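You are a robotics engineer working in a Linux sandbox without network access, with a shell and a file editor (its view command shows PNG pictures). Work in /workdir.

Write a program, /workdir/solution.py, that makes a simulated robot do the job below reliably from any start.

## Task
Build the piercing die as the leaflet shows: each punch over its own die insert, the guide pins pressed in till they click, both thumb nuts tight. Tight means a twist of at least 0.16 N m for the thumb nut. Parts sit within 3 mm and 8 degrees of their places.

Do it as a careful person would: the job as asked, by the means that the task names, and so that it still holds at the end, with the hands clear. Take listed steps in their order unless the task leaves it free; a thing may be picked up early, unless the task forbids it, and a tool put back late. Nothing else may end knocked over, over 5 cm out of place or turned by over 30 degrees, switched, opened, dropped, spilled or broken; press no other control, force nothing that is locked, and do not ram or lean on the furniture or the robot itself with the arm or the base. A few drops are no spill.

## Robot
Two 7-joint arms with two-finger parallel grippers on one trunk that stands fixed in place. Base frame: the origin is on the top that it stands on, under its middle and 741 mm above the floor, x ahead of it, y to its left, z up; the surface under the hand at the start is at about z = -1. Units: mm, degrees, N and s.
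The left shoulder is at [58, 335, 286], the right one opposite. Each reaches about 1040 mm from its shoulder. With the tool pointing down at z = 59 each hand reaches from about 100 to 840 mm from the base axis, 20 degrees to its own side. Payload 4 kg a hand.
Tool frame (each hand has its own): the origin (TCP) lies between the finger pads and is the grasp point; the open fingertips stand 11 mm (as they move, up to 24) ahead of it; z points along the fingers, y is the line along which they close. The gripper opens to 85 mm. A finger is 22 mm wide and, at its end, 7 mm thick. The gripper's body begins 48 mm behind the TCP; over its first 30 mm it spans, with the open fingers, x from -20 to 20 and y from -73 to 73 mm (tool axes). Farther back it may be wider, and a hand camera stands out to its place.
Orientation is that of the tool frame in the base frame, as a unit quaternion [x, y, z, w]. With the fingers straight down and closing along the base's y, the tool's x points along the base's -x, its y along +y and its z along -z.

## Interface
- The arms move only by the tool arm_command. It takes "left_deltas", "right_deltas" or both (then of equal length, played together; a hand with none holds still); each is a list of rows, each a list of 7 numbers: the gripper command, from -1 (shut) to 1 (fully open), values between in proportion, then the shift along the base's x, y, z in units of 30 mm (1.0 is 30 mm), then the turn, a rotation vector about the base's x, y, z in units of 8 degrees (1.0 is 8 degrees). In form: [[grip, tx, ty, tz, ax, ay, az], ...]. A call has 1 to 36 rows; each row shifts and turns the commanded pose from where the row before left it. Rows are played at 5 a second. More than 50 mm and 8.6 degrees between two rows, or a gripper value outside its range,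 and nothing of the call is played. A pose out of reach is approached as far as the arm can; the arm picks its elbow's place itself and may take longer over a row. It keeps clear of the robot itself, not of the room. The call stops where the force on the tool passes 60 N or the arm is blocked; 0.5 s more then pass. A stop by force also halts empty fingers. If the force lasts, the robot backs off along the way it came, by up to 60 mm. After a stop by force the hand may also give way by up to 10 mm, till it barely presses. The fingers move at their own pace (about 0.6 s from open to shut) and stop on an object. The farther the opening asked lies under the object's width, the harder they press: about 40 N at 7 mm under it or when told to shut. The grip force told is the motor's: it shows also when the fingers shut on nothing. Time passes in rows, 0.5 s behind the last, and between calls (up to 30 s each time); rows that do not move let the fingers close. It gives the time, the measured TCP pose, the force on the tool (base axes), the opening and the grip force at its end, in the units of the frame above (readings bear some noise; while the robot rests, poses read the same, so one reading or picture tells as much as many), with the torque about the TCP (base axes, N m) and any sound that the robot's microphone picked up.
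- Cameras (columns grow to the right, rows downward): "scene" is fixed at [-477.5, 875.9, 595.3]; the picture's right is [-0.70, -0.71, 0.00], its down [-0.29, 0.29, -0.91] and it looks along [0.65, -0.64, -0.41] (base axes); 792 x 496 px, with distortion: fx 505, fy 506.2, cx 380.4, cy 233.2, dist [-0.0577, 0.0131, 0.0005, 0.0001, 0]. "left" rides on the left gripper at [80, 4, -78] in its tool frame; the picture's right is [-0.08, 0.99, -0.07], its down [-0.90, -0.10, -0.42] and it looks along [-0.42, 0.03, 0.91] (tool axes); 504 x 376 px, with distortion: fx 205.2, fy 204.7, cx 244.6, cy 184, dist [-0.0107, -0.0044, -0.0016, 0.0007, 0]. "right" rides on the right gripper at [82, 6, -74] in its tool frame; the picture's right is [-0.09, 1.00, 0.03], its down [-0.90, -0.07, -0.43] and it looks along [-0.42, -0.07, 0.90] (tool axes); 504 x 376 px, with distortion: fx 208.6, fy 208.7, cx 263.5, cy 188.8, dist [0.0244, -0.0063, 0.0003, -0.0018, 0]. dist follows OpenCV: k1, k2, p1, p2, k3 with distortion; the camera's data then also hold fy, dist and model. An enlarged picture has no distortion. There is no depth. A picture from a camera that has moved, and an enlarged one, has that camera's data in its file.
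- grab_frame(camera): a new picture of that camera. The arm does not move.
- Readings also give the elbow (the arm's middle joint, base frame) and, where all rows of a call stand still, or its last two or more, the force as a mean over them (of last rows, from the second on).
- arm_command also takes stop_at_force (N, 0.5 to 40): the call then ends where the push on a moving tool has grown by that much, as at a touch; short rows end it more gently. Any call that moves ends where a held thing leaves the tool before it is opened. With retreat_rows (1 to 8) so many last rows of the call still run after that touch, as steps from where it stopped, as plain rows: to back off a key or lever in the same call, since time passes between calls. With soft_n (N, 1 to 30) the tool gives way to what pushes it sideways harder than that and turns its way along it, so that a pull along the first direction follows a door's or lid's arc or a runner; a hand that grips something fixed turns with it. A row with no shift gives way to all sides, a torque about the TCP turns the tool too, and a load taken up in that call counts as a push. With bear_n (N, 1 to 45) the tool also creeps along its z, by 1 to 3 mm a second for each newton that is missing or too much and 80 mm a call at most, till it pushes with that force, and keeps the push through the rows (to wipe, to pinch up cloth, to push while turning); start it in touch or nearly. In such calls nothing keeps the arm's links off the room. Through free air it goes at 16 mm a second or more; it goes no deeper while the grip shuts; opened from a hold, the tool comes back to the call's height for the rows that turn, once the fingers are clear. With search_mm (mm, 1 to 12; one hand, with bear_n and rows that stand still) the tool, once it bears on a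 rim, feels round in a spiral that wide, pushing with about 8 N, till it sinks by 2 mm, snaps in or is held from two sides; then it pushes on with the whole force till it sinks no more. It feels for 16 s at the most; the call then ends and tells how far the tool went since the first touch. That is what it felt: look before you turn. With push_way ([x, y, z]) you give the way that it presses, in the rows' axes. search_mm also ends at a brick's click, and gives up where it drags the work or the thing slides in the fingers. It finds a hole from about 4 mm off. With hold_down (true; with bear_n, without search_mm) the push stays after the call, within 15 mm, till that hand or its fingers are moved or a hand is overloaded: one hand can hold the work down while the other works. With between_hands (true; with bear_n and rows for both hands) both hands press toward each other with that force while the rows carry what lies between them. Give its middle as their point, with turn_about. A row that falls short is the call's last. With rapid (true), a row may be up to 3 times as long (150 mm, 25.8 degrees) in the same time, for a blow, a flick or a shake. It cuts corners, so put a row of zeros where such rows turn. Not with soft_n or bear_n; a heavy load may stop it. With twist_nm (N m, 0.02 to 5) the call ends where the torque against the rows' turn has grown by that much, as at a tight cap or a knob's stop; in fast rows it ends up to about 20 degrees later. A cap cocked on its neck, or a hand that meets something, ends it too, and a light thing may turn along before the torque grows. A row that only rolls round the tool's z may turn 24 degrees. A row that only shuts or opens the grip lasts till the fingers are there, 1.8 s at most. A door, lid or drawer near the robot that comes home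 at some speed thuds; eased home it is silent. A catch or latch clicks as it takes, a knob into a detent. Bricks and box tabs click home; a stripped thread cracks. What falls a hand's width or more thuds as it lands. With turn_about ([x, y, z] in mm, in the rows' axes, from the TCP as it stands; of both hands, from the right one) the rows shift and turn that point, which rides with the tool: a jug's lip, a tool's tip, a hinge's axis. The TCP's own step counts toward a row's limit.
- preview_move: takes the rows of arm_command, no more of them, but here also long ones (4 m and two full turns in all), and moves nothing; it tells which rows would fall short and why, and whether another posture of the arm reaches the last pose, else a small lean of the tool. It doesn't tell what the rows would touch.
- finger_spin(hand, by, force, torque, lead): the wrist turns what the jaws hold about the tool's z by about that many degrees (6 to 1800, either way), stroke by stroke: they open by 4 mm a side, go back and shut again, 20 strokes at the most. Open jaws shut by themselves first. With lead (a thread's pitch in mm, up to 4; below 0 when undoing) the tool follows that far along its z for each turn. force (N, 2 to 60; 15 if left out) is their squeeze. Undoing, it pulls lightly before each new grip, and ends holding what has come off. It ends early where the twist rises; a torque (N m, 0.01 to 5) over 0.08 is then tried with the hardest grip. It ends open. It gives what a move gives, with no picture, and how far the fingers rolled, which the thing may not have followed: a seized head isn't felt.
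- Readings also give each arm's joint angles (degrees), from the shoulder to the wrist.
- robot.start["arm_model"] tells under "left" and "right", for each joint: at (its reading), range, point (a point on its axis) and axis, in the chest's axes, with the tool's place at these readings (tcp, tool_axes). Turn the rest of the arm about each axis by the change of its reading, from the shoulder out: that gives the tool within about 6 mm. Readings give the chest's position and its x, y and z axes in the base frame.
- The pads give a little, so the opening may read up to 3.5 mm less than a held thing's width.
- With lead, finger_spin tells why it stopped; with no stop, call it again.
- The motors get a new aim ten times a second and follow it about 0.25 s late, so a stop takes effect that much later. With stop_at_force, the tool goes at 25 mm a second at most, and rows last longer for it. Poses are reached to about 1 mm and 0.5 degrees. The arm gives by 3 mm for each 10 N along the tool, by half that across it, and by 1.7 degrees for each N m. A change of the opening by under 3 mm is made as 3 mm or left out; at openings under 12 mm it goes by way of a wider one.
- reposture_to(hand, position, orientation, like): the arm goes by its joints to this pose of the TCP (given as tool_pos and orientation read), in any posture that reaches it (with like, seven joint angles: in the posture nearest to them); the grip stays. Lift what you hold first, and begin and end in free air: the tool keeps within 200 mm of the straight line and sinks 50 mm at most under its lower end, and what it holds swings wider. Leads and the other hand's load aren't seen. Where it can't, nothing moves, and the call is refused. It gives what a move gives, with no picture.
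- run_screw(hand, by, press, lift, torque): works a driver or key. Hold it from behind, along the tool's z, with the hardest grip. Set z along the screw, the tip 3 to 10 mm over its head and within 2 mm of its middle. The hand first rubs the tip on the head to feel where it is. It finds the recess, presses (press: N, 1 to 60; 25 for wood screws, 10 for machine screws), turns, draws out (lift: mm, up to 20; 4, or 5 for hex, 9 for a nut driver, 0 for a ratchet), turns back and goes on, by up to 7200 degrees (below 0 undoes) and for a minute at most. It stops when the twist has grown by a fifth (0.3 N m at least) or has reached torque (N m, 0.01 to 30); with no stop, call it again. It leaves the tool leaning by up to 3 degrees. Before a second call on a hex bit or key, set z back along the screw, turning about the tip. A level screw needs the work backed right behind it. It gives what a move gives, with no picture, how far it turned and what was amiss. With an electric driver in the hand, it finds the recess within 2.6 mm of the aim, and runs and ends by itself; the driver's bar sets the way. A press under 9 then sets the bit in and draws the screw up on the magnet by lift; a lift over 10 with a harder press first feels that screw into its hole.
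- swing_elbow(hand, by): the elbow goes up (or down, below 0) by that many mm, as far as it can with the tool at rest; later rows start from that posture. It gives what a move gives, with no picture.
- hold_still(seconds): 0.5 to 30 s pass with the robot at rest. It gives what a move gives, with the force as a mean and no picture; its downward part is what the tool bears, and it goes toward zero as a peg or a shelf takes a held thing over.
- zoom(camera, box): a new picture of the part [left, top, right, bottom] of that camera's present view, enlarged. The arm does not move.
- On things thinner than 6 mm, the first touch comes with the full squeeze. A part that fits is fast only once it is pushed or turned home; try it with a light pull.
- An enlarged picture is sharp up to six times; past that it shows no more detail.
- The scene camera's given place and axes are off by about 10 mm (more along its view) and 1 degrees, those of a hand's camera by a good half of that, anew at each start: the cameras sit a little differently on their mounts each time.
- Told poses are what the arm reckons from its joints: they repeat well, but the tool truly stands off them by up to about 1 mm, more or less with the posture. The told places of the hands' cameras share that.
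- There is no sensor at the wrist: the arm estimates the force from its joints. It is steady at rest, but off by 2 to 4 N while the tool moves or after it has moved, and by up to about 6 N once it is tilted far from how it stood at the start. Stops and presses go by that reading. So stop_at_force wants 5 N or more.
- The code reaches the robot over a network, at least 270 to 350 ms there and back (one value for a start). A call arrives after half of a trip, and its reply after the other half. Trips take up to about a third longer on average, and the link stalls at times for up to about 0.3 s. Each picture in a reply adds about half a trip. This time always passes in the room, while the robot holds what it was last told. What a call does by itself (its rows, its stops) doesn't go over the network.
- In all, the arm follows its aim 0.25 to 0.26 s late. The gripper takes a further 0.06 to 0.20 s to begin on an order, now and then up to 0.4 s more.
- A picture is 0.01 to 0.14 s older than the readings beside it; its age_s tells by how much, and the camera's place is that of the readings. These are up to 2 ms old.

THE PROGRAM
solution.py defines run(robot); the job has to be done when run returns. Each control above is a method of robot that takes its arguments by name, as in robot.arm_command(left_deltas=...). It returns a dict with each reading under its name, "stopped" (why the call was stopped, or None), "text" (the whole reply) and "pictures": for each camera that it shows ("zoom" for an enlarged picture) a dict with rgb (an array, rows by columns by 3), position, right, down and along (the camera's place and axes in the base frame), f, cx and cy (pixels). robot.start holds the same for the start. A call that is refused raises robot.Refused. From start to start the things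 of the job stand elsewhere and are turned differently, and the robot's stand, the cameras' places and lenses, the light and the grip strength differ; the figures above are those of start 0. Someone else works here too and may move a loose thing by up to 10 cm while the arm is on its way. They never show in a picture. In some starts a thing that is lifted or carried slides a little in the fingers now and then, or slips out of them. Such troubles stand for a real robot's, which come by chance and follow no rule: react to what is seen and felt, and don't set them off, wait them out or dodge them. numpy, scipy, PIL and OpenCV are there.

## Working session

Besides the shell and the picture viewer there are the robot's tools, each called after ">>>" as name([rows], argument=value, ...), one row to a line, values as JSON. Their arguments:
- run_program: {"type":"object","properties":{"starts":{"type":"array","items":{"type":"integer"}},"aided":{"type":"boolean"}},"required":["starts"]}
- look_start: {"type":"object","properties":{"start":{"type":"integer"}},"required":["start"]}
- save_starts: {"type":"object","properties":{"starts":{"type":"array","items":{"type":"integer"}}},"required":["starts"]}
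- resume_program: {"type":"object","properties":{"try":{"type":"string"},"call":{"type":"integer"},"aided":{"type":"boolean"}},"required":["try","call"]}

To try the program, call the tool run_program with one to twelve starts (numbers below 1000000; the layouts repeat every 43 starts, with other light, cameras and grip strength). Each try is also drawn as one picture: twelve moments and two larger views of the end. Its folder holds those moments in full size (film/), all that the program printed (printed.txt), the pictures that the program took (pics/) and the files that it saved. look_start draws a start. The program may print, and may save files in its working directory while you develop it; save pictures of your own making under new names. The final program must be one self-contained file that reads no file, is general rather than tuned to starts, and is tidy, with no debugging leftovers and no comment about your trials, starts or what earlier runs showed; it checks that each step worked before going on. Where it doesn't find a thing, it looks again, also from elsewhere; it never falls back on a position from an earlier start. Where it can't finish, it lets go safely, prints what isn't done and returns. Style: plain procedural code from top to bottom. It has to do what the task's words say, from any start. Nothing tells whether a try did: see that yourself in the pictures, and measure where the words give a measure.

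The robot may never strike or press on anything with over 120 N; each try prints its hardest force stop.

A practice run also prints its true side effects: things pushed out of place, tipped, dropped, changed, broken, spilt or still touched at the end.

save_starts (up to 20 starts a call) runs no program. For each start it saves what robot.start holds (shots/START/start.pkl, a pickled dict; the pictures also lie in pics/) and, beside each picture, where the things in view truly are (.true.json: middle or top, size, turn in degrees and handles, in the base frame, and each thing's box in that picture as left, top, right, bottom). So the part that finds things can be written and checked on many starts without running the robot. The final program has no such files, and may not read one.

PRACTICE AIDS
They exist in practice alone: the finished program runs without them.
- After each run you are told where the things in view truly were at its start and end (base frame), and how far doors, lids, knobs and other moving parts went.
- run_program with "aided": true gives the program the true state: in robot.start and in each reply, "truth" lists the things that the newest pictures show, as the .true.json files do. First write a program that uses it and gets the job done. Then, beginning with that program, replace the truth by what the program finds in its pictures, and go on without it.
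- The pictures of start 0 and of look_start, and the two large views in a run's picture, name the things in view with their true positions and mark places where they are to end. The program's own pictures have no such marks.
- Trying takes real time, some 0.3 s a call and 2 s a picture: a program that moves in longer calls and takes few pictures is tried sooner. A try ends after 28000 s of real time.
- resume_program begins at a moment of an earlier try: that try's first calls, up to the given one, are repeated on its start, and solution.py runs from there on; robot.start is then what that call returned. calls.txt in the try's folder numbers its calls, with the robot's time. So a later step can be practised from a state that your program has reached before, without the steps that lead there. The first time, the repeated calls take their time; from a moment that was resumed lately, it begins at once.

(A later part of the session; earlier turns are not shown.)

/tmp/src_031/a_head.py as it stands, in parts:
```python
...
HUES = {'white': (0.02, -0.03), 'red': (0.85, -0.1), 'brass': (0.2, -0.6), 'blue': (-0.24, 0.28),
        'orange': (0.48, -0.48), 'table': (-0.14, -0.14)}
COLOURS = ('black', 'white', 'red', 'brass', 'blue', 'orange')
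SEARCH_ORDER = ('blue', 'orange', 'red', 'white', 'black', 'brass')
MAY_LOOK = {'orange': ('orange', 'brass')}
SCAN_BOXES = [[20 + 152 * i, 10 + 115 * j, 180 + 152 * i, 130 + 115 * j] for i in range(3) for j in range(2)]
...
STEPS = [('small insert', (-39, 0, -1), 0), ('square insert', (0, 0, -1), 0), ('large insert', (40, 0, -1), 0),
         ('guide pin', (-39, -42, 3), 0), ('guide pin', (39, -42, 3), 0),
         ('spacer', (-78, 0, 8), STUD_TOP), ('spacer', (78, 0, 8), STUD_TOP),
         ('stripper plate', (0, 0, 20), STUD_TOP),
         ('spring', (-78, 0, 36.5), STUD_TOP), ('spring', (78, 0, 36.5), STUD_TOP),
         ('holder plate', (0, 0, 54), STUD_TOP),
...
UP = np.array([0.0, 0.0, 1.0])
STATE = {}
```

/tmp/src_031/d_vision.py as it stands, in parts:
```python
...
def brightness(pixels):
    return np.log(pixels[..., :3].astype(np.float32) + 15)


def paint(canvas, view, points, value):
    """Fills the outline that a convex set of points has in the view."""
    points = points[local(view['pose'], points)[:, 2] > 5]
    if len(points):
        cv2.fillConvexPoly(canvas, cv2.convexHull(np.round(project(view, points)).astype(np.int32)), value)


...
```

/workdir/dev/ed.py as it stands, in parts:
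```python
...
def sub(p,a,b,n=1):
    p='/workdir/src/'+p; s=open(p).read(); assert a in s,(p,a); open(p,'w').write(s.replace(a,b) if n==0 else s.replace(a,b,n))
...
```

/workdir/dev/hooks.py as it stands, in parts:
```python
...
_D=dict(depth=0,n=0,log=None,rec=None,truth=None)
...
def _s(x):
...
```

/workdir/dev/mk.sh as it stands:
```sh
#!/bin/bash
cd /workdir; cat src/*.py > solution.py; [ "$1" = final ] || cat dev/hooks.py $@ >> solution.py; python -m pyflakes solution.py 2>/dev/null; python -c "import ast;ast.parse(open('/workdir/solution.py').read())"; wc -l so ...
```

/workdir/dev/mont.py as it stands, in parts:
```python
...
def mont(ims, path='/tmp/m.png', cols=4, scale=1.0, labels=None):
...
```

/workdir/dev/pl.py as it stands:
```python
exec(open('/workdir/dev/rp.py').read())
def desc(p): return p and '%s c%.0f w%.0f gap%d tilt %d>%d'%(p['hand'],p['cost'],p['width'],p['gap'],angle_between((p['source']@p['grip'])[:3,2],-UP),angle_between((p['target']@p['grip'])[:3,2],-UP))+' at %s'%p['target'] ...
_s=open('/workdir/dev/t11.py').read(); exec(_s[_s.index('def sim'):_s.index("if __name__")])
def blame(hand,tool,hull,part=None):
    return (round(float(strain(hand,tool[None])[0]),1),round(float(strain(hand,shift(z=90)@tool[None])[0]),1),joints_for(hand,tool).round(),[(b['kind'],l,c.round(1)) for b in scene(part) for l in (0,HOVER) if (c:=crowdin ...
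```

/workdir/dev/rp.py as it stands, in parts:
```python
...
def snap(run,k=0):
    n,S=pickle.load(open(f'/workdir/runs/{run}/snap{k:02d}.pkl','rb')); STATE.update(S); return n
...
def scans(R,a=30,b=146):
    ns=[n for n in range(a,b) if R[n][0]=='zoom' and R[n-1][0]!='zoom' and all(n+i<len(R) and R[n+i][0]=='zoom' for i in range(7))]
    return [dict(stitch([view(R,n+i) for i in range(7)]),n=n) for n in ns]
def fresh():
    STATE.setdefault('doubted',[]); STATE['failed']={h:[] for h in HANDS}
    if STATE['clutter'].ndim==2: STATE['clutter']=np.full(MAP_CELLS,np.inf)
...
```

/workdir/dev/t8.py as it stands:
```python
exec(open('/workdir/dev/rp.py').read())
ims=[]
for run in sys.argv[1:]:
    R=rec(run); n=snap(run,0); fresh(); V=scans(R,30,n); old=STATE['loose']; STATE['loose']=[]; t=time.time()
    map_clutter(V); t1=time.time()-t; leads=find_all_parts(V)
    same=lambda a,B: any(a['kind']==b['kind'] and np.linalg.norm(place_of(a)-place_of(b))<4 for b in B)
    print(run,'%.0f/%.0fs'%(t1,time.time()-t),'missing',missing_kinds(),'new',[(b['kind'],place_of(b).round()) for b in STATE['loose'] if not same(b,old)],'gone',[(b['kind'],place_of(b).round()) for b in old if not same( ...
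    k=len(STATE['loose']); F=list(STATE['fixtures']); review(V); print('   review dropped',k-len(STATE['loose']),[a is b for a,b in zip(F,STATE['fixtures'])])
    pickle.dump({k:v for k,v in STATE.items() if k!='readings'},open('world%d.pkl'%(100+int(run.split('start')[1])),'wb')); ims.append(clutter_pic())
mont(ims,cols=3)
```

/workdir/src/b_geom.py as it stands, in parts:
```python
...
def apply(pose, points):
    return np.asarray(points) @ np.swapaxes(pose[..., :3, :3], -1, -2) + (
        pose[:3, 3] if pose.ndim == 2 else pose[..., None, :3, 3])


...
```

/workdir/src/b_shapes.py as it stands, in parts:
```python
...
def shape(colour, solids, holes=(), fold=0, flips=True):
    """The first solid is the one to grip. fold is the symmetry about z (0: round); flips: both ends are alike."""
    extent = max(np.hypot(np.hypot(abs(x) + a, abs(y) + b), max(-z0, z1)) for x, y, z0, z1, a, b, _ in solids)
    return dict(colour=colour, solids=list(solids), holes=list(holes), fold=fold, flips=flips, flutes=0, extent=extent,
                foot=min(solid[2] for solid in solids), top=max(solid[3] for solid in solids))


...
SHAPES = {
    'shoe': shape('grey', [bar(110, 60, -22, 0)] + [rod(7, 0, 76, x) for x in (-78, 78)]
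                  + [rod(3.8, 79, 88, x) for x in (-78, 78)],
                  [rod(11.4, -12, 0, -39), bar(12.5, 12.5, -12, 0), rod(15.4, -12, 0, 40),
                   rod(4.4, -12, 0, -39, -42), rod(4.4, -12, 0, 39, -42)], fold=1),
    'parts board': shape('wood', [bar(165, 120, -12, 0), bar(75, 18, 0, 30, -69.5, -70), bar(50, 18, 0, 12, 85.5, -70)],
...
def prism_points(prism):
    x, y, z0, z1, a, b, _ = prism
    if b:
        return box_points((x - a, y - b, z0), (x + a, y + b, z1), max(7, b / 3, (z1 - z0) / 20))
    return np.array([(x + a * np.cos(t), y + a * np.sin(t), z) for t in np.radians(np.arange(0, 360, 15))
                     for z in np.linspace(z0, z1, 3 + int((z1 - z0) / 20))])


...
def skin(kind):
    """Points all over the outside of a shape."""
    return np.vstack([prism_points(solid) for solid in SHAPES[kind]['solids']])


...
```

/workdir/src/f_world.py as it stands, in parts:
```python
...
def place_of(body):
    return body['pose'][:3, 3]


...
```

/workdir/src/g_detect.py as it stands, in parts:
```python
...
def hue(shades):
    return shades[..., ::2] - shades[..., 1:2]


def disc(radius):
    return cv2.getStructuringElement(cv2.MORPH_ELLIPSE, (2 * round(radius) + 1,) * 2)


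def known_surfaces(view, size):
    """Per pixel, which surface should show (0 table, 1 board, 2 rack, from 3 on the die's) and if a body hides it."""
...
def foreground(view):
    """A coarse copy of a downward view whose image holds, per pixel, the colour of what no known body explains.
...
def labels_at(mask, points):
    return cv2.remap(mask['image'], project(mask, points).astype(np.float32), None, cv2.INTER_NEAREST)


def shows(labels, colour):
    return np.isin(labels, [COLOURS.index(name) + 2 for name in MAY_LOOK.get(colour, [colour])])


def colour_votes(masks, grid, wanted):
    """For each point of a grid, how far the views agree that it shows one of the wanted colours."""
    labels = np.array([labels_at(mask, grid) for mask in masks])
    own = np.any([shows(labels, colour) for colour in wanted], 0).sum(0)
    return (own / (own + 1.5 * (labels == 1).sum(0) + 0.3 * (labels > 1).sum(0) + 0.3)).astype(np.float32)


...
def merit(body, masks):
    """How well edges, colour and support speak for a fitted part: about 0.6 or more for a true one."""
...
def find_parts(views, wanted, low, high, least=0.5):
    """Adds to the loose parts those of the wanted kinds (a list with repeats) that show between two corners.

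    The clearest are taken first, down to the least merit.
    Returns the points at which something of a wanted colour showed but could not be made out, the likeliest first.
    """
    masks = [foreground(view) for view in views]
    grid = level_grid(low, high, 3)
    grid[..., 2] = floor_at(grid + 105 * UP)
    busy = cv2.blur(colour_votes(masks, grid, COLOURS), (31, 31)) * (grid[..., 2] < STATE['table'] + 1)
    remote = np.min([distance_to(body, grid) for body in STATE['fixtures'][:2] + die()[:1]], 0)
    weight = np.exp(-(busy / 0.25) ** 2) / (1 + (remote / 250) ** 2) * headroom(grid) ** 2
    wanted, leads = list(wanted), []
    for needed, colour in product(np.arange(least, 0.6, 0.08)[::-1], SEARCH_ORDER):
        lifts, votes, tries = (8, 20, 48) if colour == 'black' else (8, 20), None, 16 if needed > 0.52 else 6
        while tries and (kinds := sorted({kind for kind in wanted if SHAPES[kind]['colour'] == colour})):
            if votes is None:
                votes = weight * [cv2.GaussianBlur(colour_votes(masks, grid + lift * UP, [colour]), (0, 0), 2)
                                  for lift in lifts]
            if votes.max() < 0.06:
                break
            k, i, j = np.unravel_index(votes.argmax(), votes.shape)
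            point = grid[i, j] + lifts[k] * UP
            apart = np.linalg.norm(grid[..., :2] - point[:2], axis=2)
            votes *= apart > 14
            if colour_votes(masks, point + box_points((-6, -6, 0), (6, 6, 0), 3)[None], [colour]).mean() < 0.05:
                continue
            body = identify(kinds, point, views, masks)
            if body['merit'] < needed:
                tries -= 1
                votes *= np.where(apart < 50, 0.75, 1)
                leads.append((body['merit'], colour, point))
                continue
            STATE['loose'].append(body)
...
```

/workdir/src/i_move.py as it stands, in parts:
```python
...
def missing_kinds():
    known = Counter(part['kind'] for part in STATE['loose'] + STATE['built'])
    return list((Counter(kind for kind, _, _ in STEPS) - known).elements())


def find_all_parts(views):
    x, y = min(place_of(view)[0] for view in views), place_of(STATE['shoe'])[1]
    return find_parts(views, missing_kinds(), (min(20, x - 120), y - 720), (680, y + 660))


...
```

View /tmp/m.png

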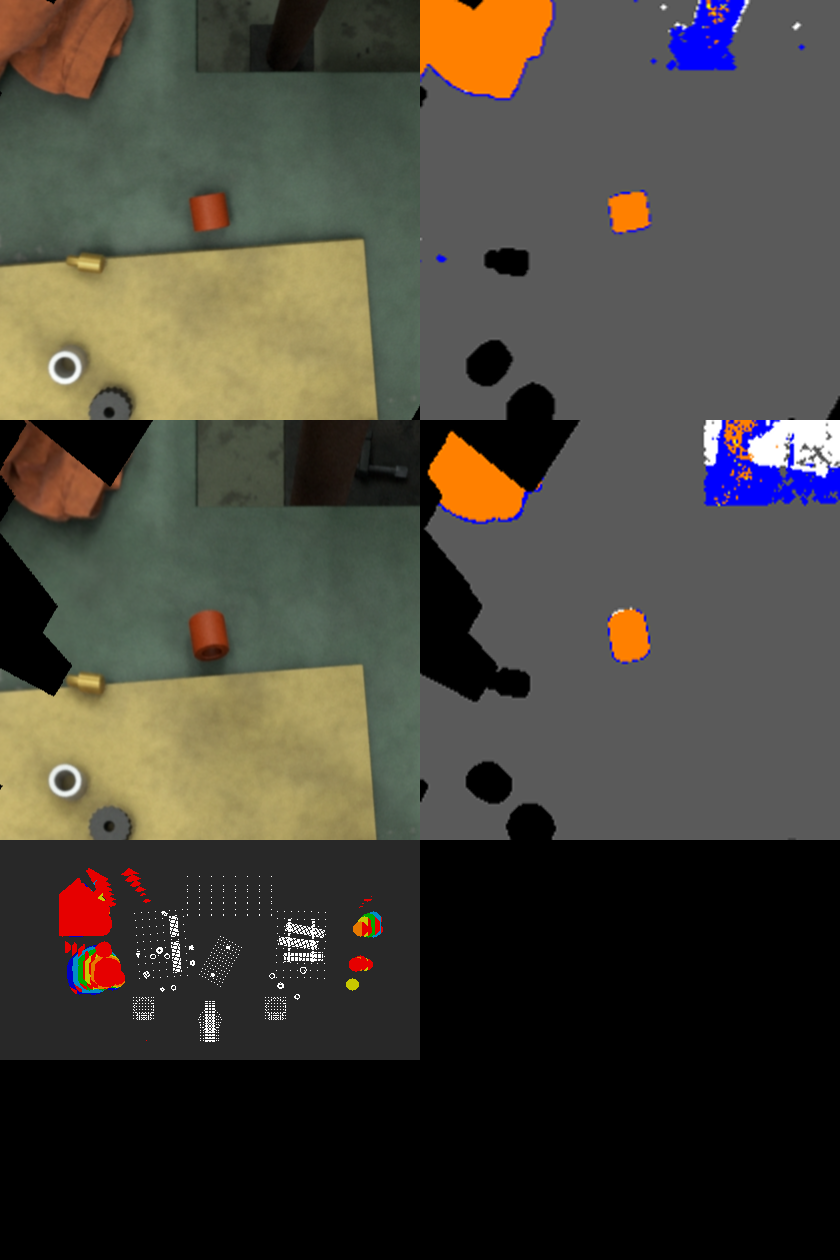

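```bash
cd /workdir; cat > dev/hues.py <<'E'
exec(open('/workdir/dev/rp.py').read())
def rec(run,n):
    out=[None]; f=open(f'/workdir/runs/{run}/rec.pkl','rb')
    try:
        while len(out)<n: out.append(pickle.load(f))
    except Exception: pass
    return out
res={}
for run in sys.argv[2:]:
    try:
        n=snap(run,0); R=rec(run,160); fresh(); V=scans(R,30,min(n,150))
    except Exception as e: print(run,e); continue
    for part in STATE['loose']:
        P=place_of(part)
        for v in sorted(V,key=lambda v:np.linalg.norm(place_of(v)-P))[:2]:
            m=np.zeros(v['image'].shape[:2],np.uint8); paint(m,v,apply(part['pose'],prism_points(SHAPES[part['kind']]['solids'][0])),1)
            for hole in SHAPES[part['kind']]['holes']: paint(m,v,apply(part['pose'],prism_points(hole)),0)
            m=(cv2.erode(m,disc(1))>0)&(v['image'][...,3]==255)
            if m.sum()>60:
                sh=brightness(v['image'][m])-STATE['cameras'][v['hand']]['grey']; res.setdefault(SHAPES[part['kind']]['colour'],[]).append((run,*np.median(hue(sh),0),np.median(sh[:,1])))
    for v in V[2:10:3]:
        mat,hid=known_surfaces(v,v['image'].shape[:2]); sh=brightness(v['image'])-STATE['cameras'][v['hand']]['grey']
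        for name,k in (('table',0),('wood',1)):
            m=(mat==k)&(hid==0)&(v['image'][...,3]==255)
            if m.sum()>5000: res.setdefault(name,[]).append((run,*np.median(hue(sh[m]),0),np.median(sh[m][:,1])))
pickle.dump(res,open(sys.argv[1],'wb'))
E
L=$(ls -d runs/0{24,28,31,37,39,44}_*/snap00.pkl | cut -d/ -f2); echo $L | wc -w; A=$(echo "$L" | sed -n '1~2p'); B=$(echo "$L" | sed -n '2~2p'); python dev/hues.py /tmp/h1.pkl $A & python dev/hues.py /tmp/h2.pkl $B; wait
cat > /tmp/t7.py <<'E'
exec(open('/workdir/dev/rp.py').read())
a,b=[pickle.load(open(f'/tmp/h{k}.pkl','rb')) for k in (1,2)]
pal=dict(black=(0,0,0),white=(255,255,255),red=(255,0,0),brass=(255,255,0),blue=(0,80,255),orange=(255,128,0),table=(0,200,0),wood=(160,90,200))
S=450; X,Y=np.meshgrid(np.arange(900)/S-0.6,0.6-np.arange(760)/S)
lab=np.linalg.norm(np.stack([X,Y],-1)[...,None,:]-np.float32(list(HUES.values())),axis=3).argmin(2)
im=np.uint8(np.array([pal[k] for k in HUES])[lab]*0.15+100)
for k in a:
    H=np.array([r[1:] for r in a[k]+b[k]]); print(k,len(H),np.percentile(H,[0,5,50,95,100],axis=0).T.round(2).tolist())
    for h in H: cv2.circle(im,(int((h[0]+0.6)*S),int((0.6-h[1])*S)),2,pal[k],-1)
mont([im],cols=1)
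E
python /tmp/t7.py
```

```text
45
blue 89 [[-0.37, -0.32, -0.25, -0.16, -0.15], [0.19, 0.23, 0.3, 0.38, 0.42], [-0.29, -0.18, -0.01, 0.21, 0.31]]
orange 87 [[0.26, 0.33, 0.48, 0.63, 0.68], [-1.04, -0.85, -0.51, -0.3, -0.24], [-0.25, -0.06, 0.12, 0.32, 0.39]]
red 174 [[0.58, 0.66, 0.85, 1.04, 1.15], [-0.59, -0.49, -0.1, 0.12, 0.25], [-1.12, -0.79, -0.42, -0.17, -0.1]]
white 523 [[-0.1, -0.02, 0.02, 0.06, 0.16], [-0.27, -0.08, -0.03, 0.01, 0.05], [-0.34, 0.01, 0.46, 0.71, 0.87]]
black 422 [[-0.0, 0.01, 0.03, 0.04, 0.15], [-0.15, -0.07, -0.05, -0.03, -0.01], [-1.04, -0.72, -0.43, -0.25, -0.13]]
brass 349 [[-0.02, 0.06, 0.2, 0.27, 0.33], [-1.08, -0.94, -0.62, -0.41, -0.06], [-0.55, -0.23, 0.13, 0.5, 0.67]]
table 135 [[-0.22, -0.2, -0.16, -0.1, -0.08], [-0.25, -0.21, -0.14, -0.08, -0.07], [-0.37, -0.22, -0.06, 0.1, 0.2]]
wood 135 [[0.11, 0.12, 0.16, 0.21, 0.22], [-0.48, -0.44, -0.31, -0.22, -0.2], [-0.14, -0.06, 0.13, 0.33, 0.46]]
```

View /tmp/m.png

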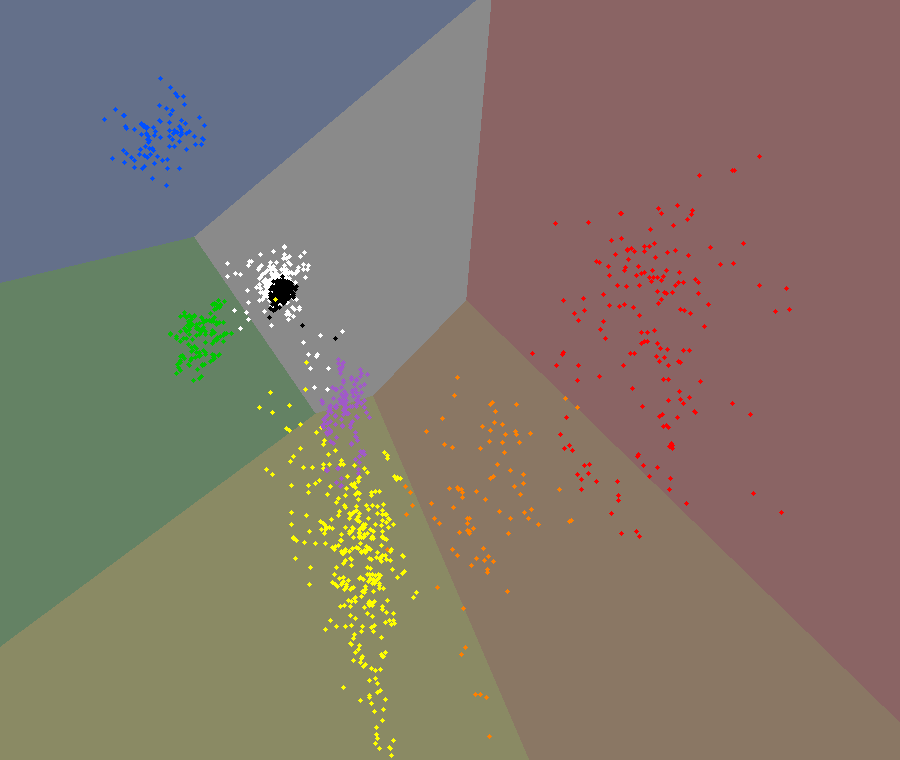

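```bash
cd /workdir; cat > /tmp/e.py <<'E'
exec(open('/workdir/dev/ed.py').read())
sub('a_head.py',"MAY_LOOK = {'orange': ('orange', 'brass')}","MAY_LOOK = {'orange': ('orange', 'brass'), 'red': ('red', 'orange')}")
sub('g_detect.py','''    The clearest are taken first, down to the least merit.
    Returns the points at which something of a wanted colour showed but could not be made out, the likeliest first.
''','''    The clearest are taken first, down to the least merit; the last round also tries patches of the wrong colour.
    Returns the points at which something showed but could not be made out, the likeliest first.
''')
sub('g_detect.py','''    for needed, colour in product(np.arange(least, 0.6, 0.08)[::-1], SEARCH_ORDER):
''','''    rounds = [(needed, [colour], colour) for needed in np.arange(least, 0.6, 0.08)[::-1] for colour in SEARCH_ORDER]
    for needed, shades, colour in rounds + [(least, COLOURS, colour) for colour in SEARCH_ORDER]:
''')
sub('g_detect.py','''colour_votes(masks, grid + lift * UP, [colour])''','''colour_votes(masks, grid + lift * UP, shades)''')
sub('g_detect.py','''(6, 6, 0), 3)[None], [colour]).mean()''','''(6, 6, 0), 3)[None], shades).mean()''')
E
python /tmp/e.py
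cat > dev/own.py <<'E'
exec(open('/workdir/dev/hues.py').read().split('res={}')[0])
for run in sys.argv[1:]:
    n=snap(run,0); R=rec(run,160); fresh(); V=scans(R,30,min(n,150)); parts,STATE['loose']=STATE['loose'],[]; M=[foreground(v) for v in V]; out=[]
    for b in parts:
        P=place_of(b); ms=sorted([m for m in M if labels_at(m,P[None,None])[0,0]],key=lambda m:np.linalg.norm(place_of(m)-P))[:4]
        if not ms: continue
        L=np.vstack([labels_at(m,apply(b['pose'],skin(b['kind'])*(0.8,0.8,0.95))[None]) for m in ms]); s=(L>0).sum()+1
        own=shows(L,SHAPES[b['kind']]['colour']).sum()/s
        if own<0.3 or (L>1).sum()/s<0.5: out.append('%s own %.2f filled %.2f m%.2f'%(b['kind'],own,(L>1).sum()/s,b['match']))
    if out: print(run,out,flush=True)
E
L=$(ls -d runs/0{24,28,31,37,39,44}_*/snap00.pkl | cut -d/ -f2); A=$(echo "$L" | sed -n '1~2p'); B=$(echo "$L" | sed -n '2~2p'); python dev/own.py $A & python dev/own.py $B; wait
```

```text
031_start40 ['small punch own 0.49 filled 0.49 m0.82']
039_start55 ['spacer own 0.00 filled 0.00 m0.63']
```

```bash
cd /workdir/dev; sed -i "s/V=scans(R,30,n); old/V=scans(R,30,min(n,175)); old/" t8.py; cat > /tmp/t9.py <<'E'
exec(open('/workdir/dev/pl.py').read())
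del MAY_LOOK['red']
run='044_start64'
R=rec(run); n=snap(run,0); fresh(); STATE['robot']=None
V=scans(R,30,146); STATE['loose']=[]; t=time.time()
print('fallback',find_all_parts(V)[:3],missing_kinds(),time.time()-t)
find_parts(V,missing_kinds(),(240,177),(600,617),0.33); print(missing_kinds(),place_of(STATE['loose'][-1]))
E
( (python /tmp/t9.py; python t8.py 044_start64 039_start55 037_start48 039_start54 039_start56 039_start57 039_start58 039_start59 039_start60 039_start61 037_start44 031_start33) > /tmp/a.txt 2>&1 &  python t8.py 037_start45 037_start46 037_start47 037_start49 037_start50 037_start51 037_start52 037_start53 031_start38 031_start39 031_start40 031_start41 031_start42 > /tmp/b.txt 2>&1; wait); grep -hv "review dropped 0 " /tmp/a.txt /tmp/b.txt | cut -c1-220
```

```text
fallback [array([419.  , 394.39,  11.23]), array([ 317.  , -772.61,   11.23]), array([ 482.  , -514.61,   18.43])] ['spring'] 25.024069786071777
[] [419.38 395.52   4.71]
044_start64 2/32s missing [] new [('spring', array([419., 395.,   5.]))] gone [] low [('spacer', 0.53)]
039_start55 2/21s missing [] new [('spacer', array([471., 319.,  10.])), ('spacer', array([195., 197.,  -0.]))] gone [('spacer', array([ 155., -456.,   17.]))] low []
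037_start48 2/21s missing [] new [] gone [] low [('spacer', 0.6), ('collar', 0.52)]
039_start54 2/20s missing [] new [] gone [] low []
039_start56 2/20s missing [] new [] gone [] low []
039_start57 2/23s missing [] new [] gone [] low [('spacer', 0.56)]
039_start58 2/22s missing [] new [] gone [] low []
039_start59 2/21s missing [] new [] gone [] low []
039_start60 2/23s missing [] new [] gone [] low []
039_start61 2/32s missing [] new [] gone [] low [('spacer', 0.54)]
037_start44 2/22s missing [] new [] gone [] low [('guide pin', 0.59)]
031_start33 2/20s missing [] new [] gone [] low []
037_start45 2/68s missing [] new [] gone [] low [('spacer', 0.58), ('thumb nut', 0.58), ('guide pin', 0.59), ('thumb nut', 0.58), ('square punch', 0.57)]
037_start46 2/24s missing [] new [] gone [] low [('guide pin', 0.59)]
037_start47 2/20s missing [] new [] gone [] low [('guide pin', 0.59)]
037_start49 2/24s missing [] new [] gone [] low [('collar', 0.59), ('spacer', 0.56)]
037_start50 2/26s missing [] new [] gone [] low [('small punch', 0.51)]
037_start51 2/19s missing [] new [] gone [] low []
037_start52 2/20s missing [] new [] gone [] low []
037_start53 2/21s missing [] new [] gone [] low []
031_start38 2/34s missing [] new [] gone [] low [('spacer', 0.58), ('spacer', 0.52), ('guide pin', 0.55), ('guide pin', 0.56)]
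031_start39 2/19s missing [] new [] gone [] low []
031_start40 2/21s missing [] new [] gone [] low []
031_start41 2/23s missing [] new [] gone [] low []
031_start42 2/48s missing ['guide pin'] new [] gone [('guide pin', array([341., 428.,  16.]))] low [('spacer', 0.54), ('spacer', 0.5), ('guide pin', 0.52)]
```

```bash
cd /workdir; cat > dev/only.py <<'E'

_seen={}
_call2=call
def call(control,**a):
    r=_call2(control,**a)
    for t in r.get('truth') or []: _seen[t['name'],tuple(np.round(np.array(t['centre'])/3))]=t
    return r
def do_step(step):
    _pk.dump((_D['n'],{k:v for k,v in STATE.items() if k!='robot'}|{'readings':{k:v for k,v in STATE['readings'].items() if k!='pictures'}}),open('snap00.pkl','wb'))
    bad=[_s(p) for p in STATE['loose'] if not any(all(w in t['name'] for w in p['kind'].split()) and np.linalg.norm(place_of(p)-t['centre'])<6 for t in _seen.values())]
    print('missing',missing_kinds(),'wrong',bad,'least %.2f'%min(p['merit'] for p in STATE['loose']))
    STATE['built']=STEPS; STATE['busy']=None
    raise RuntimeError('survey only')
E
dev/mk.sh dev/only.py
```

```text
2103 solution.py
```

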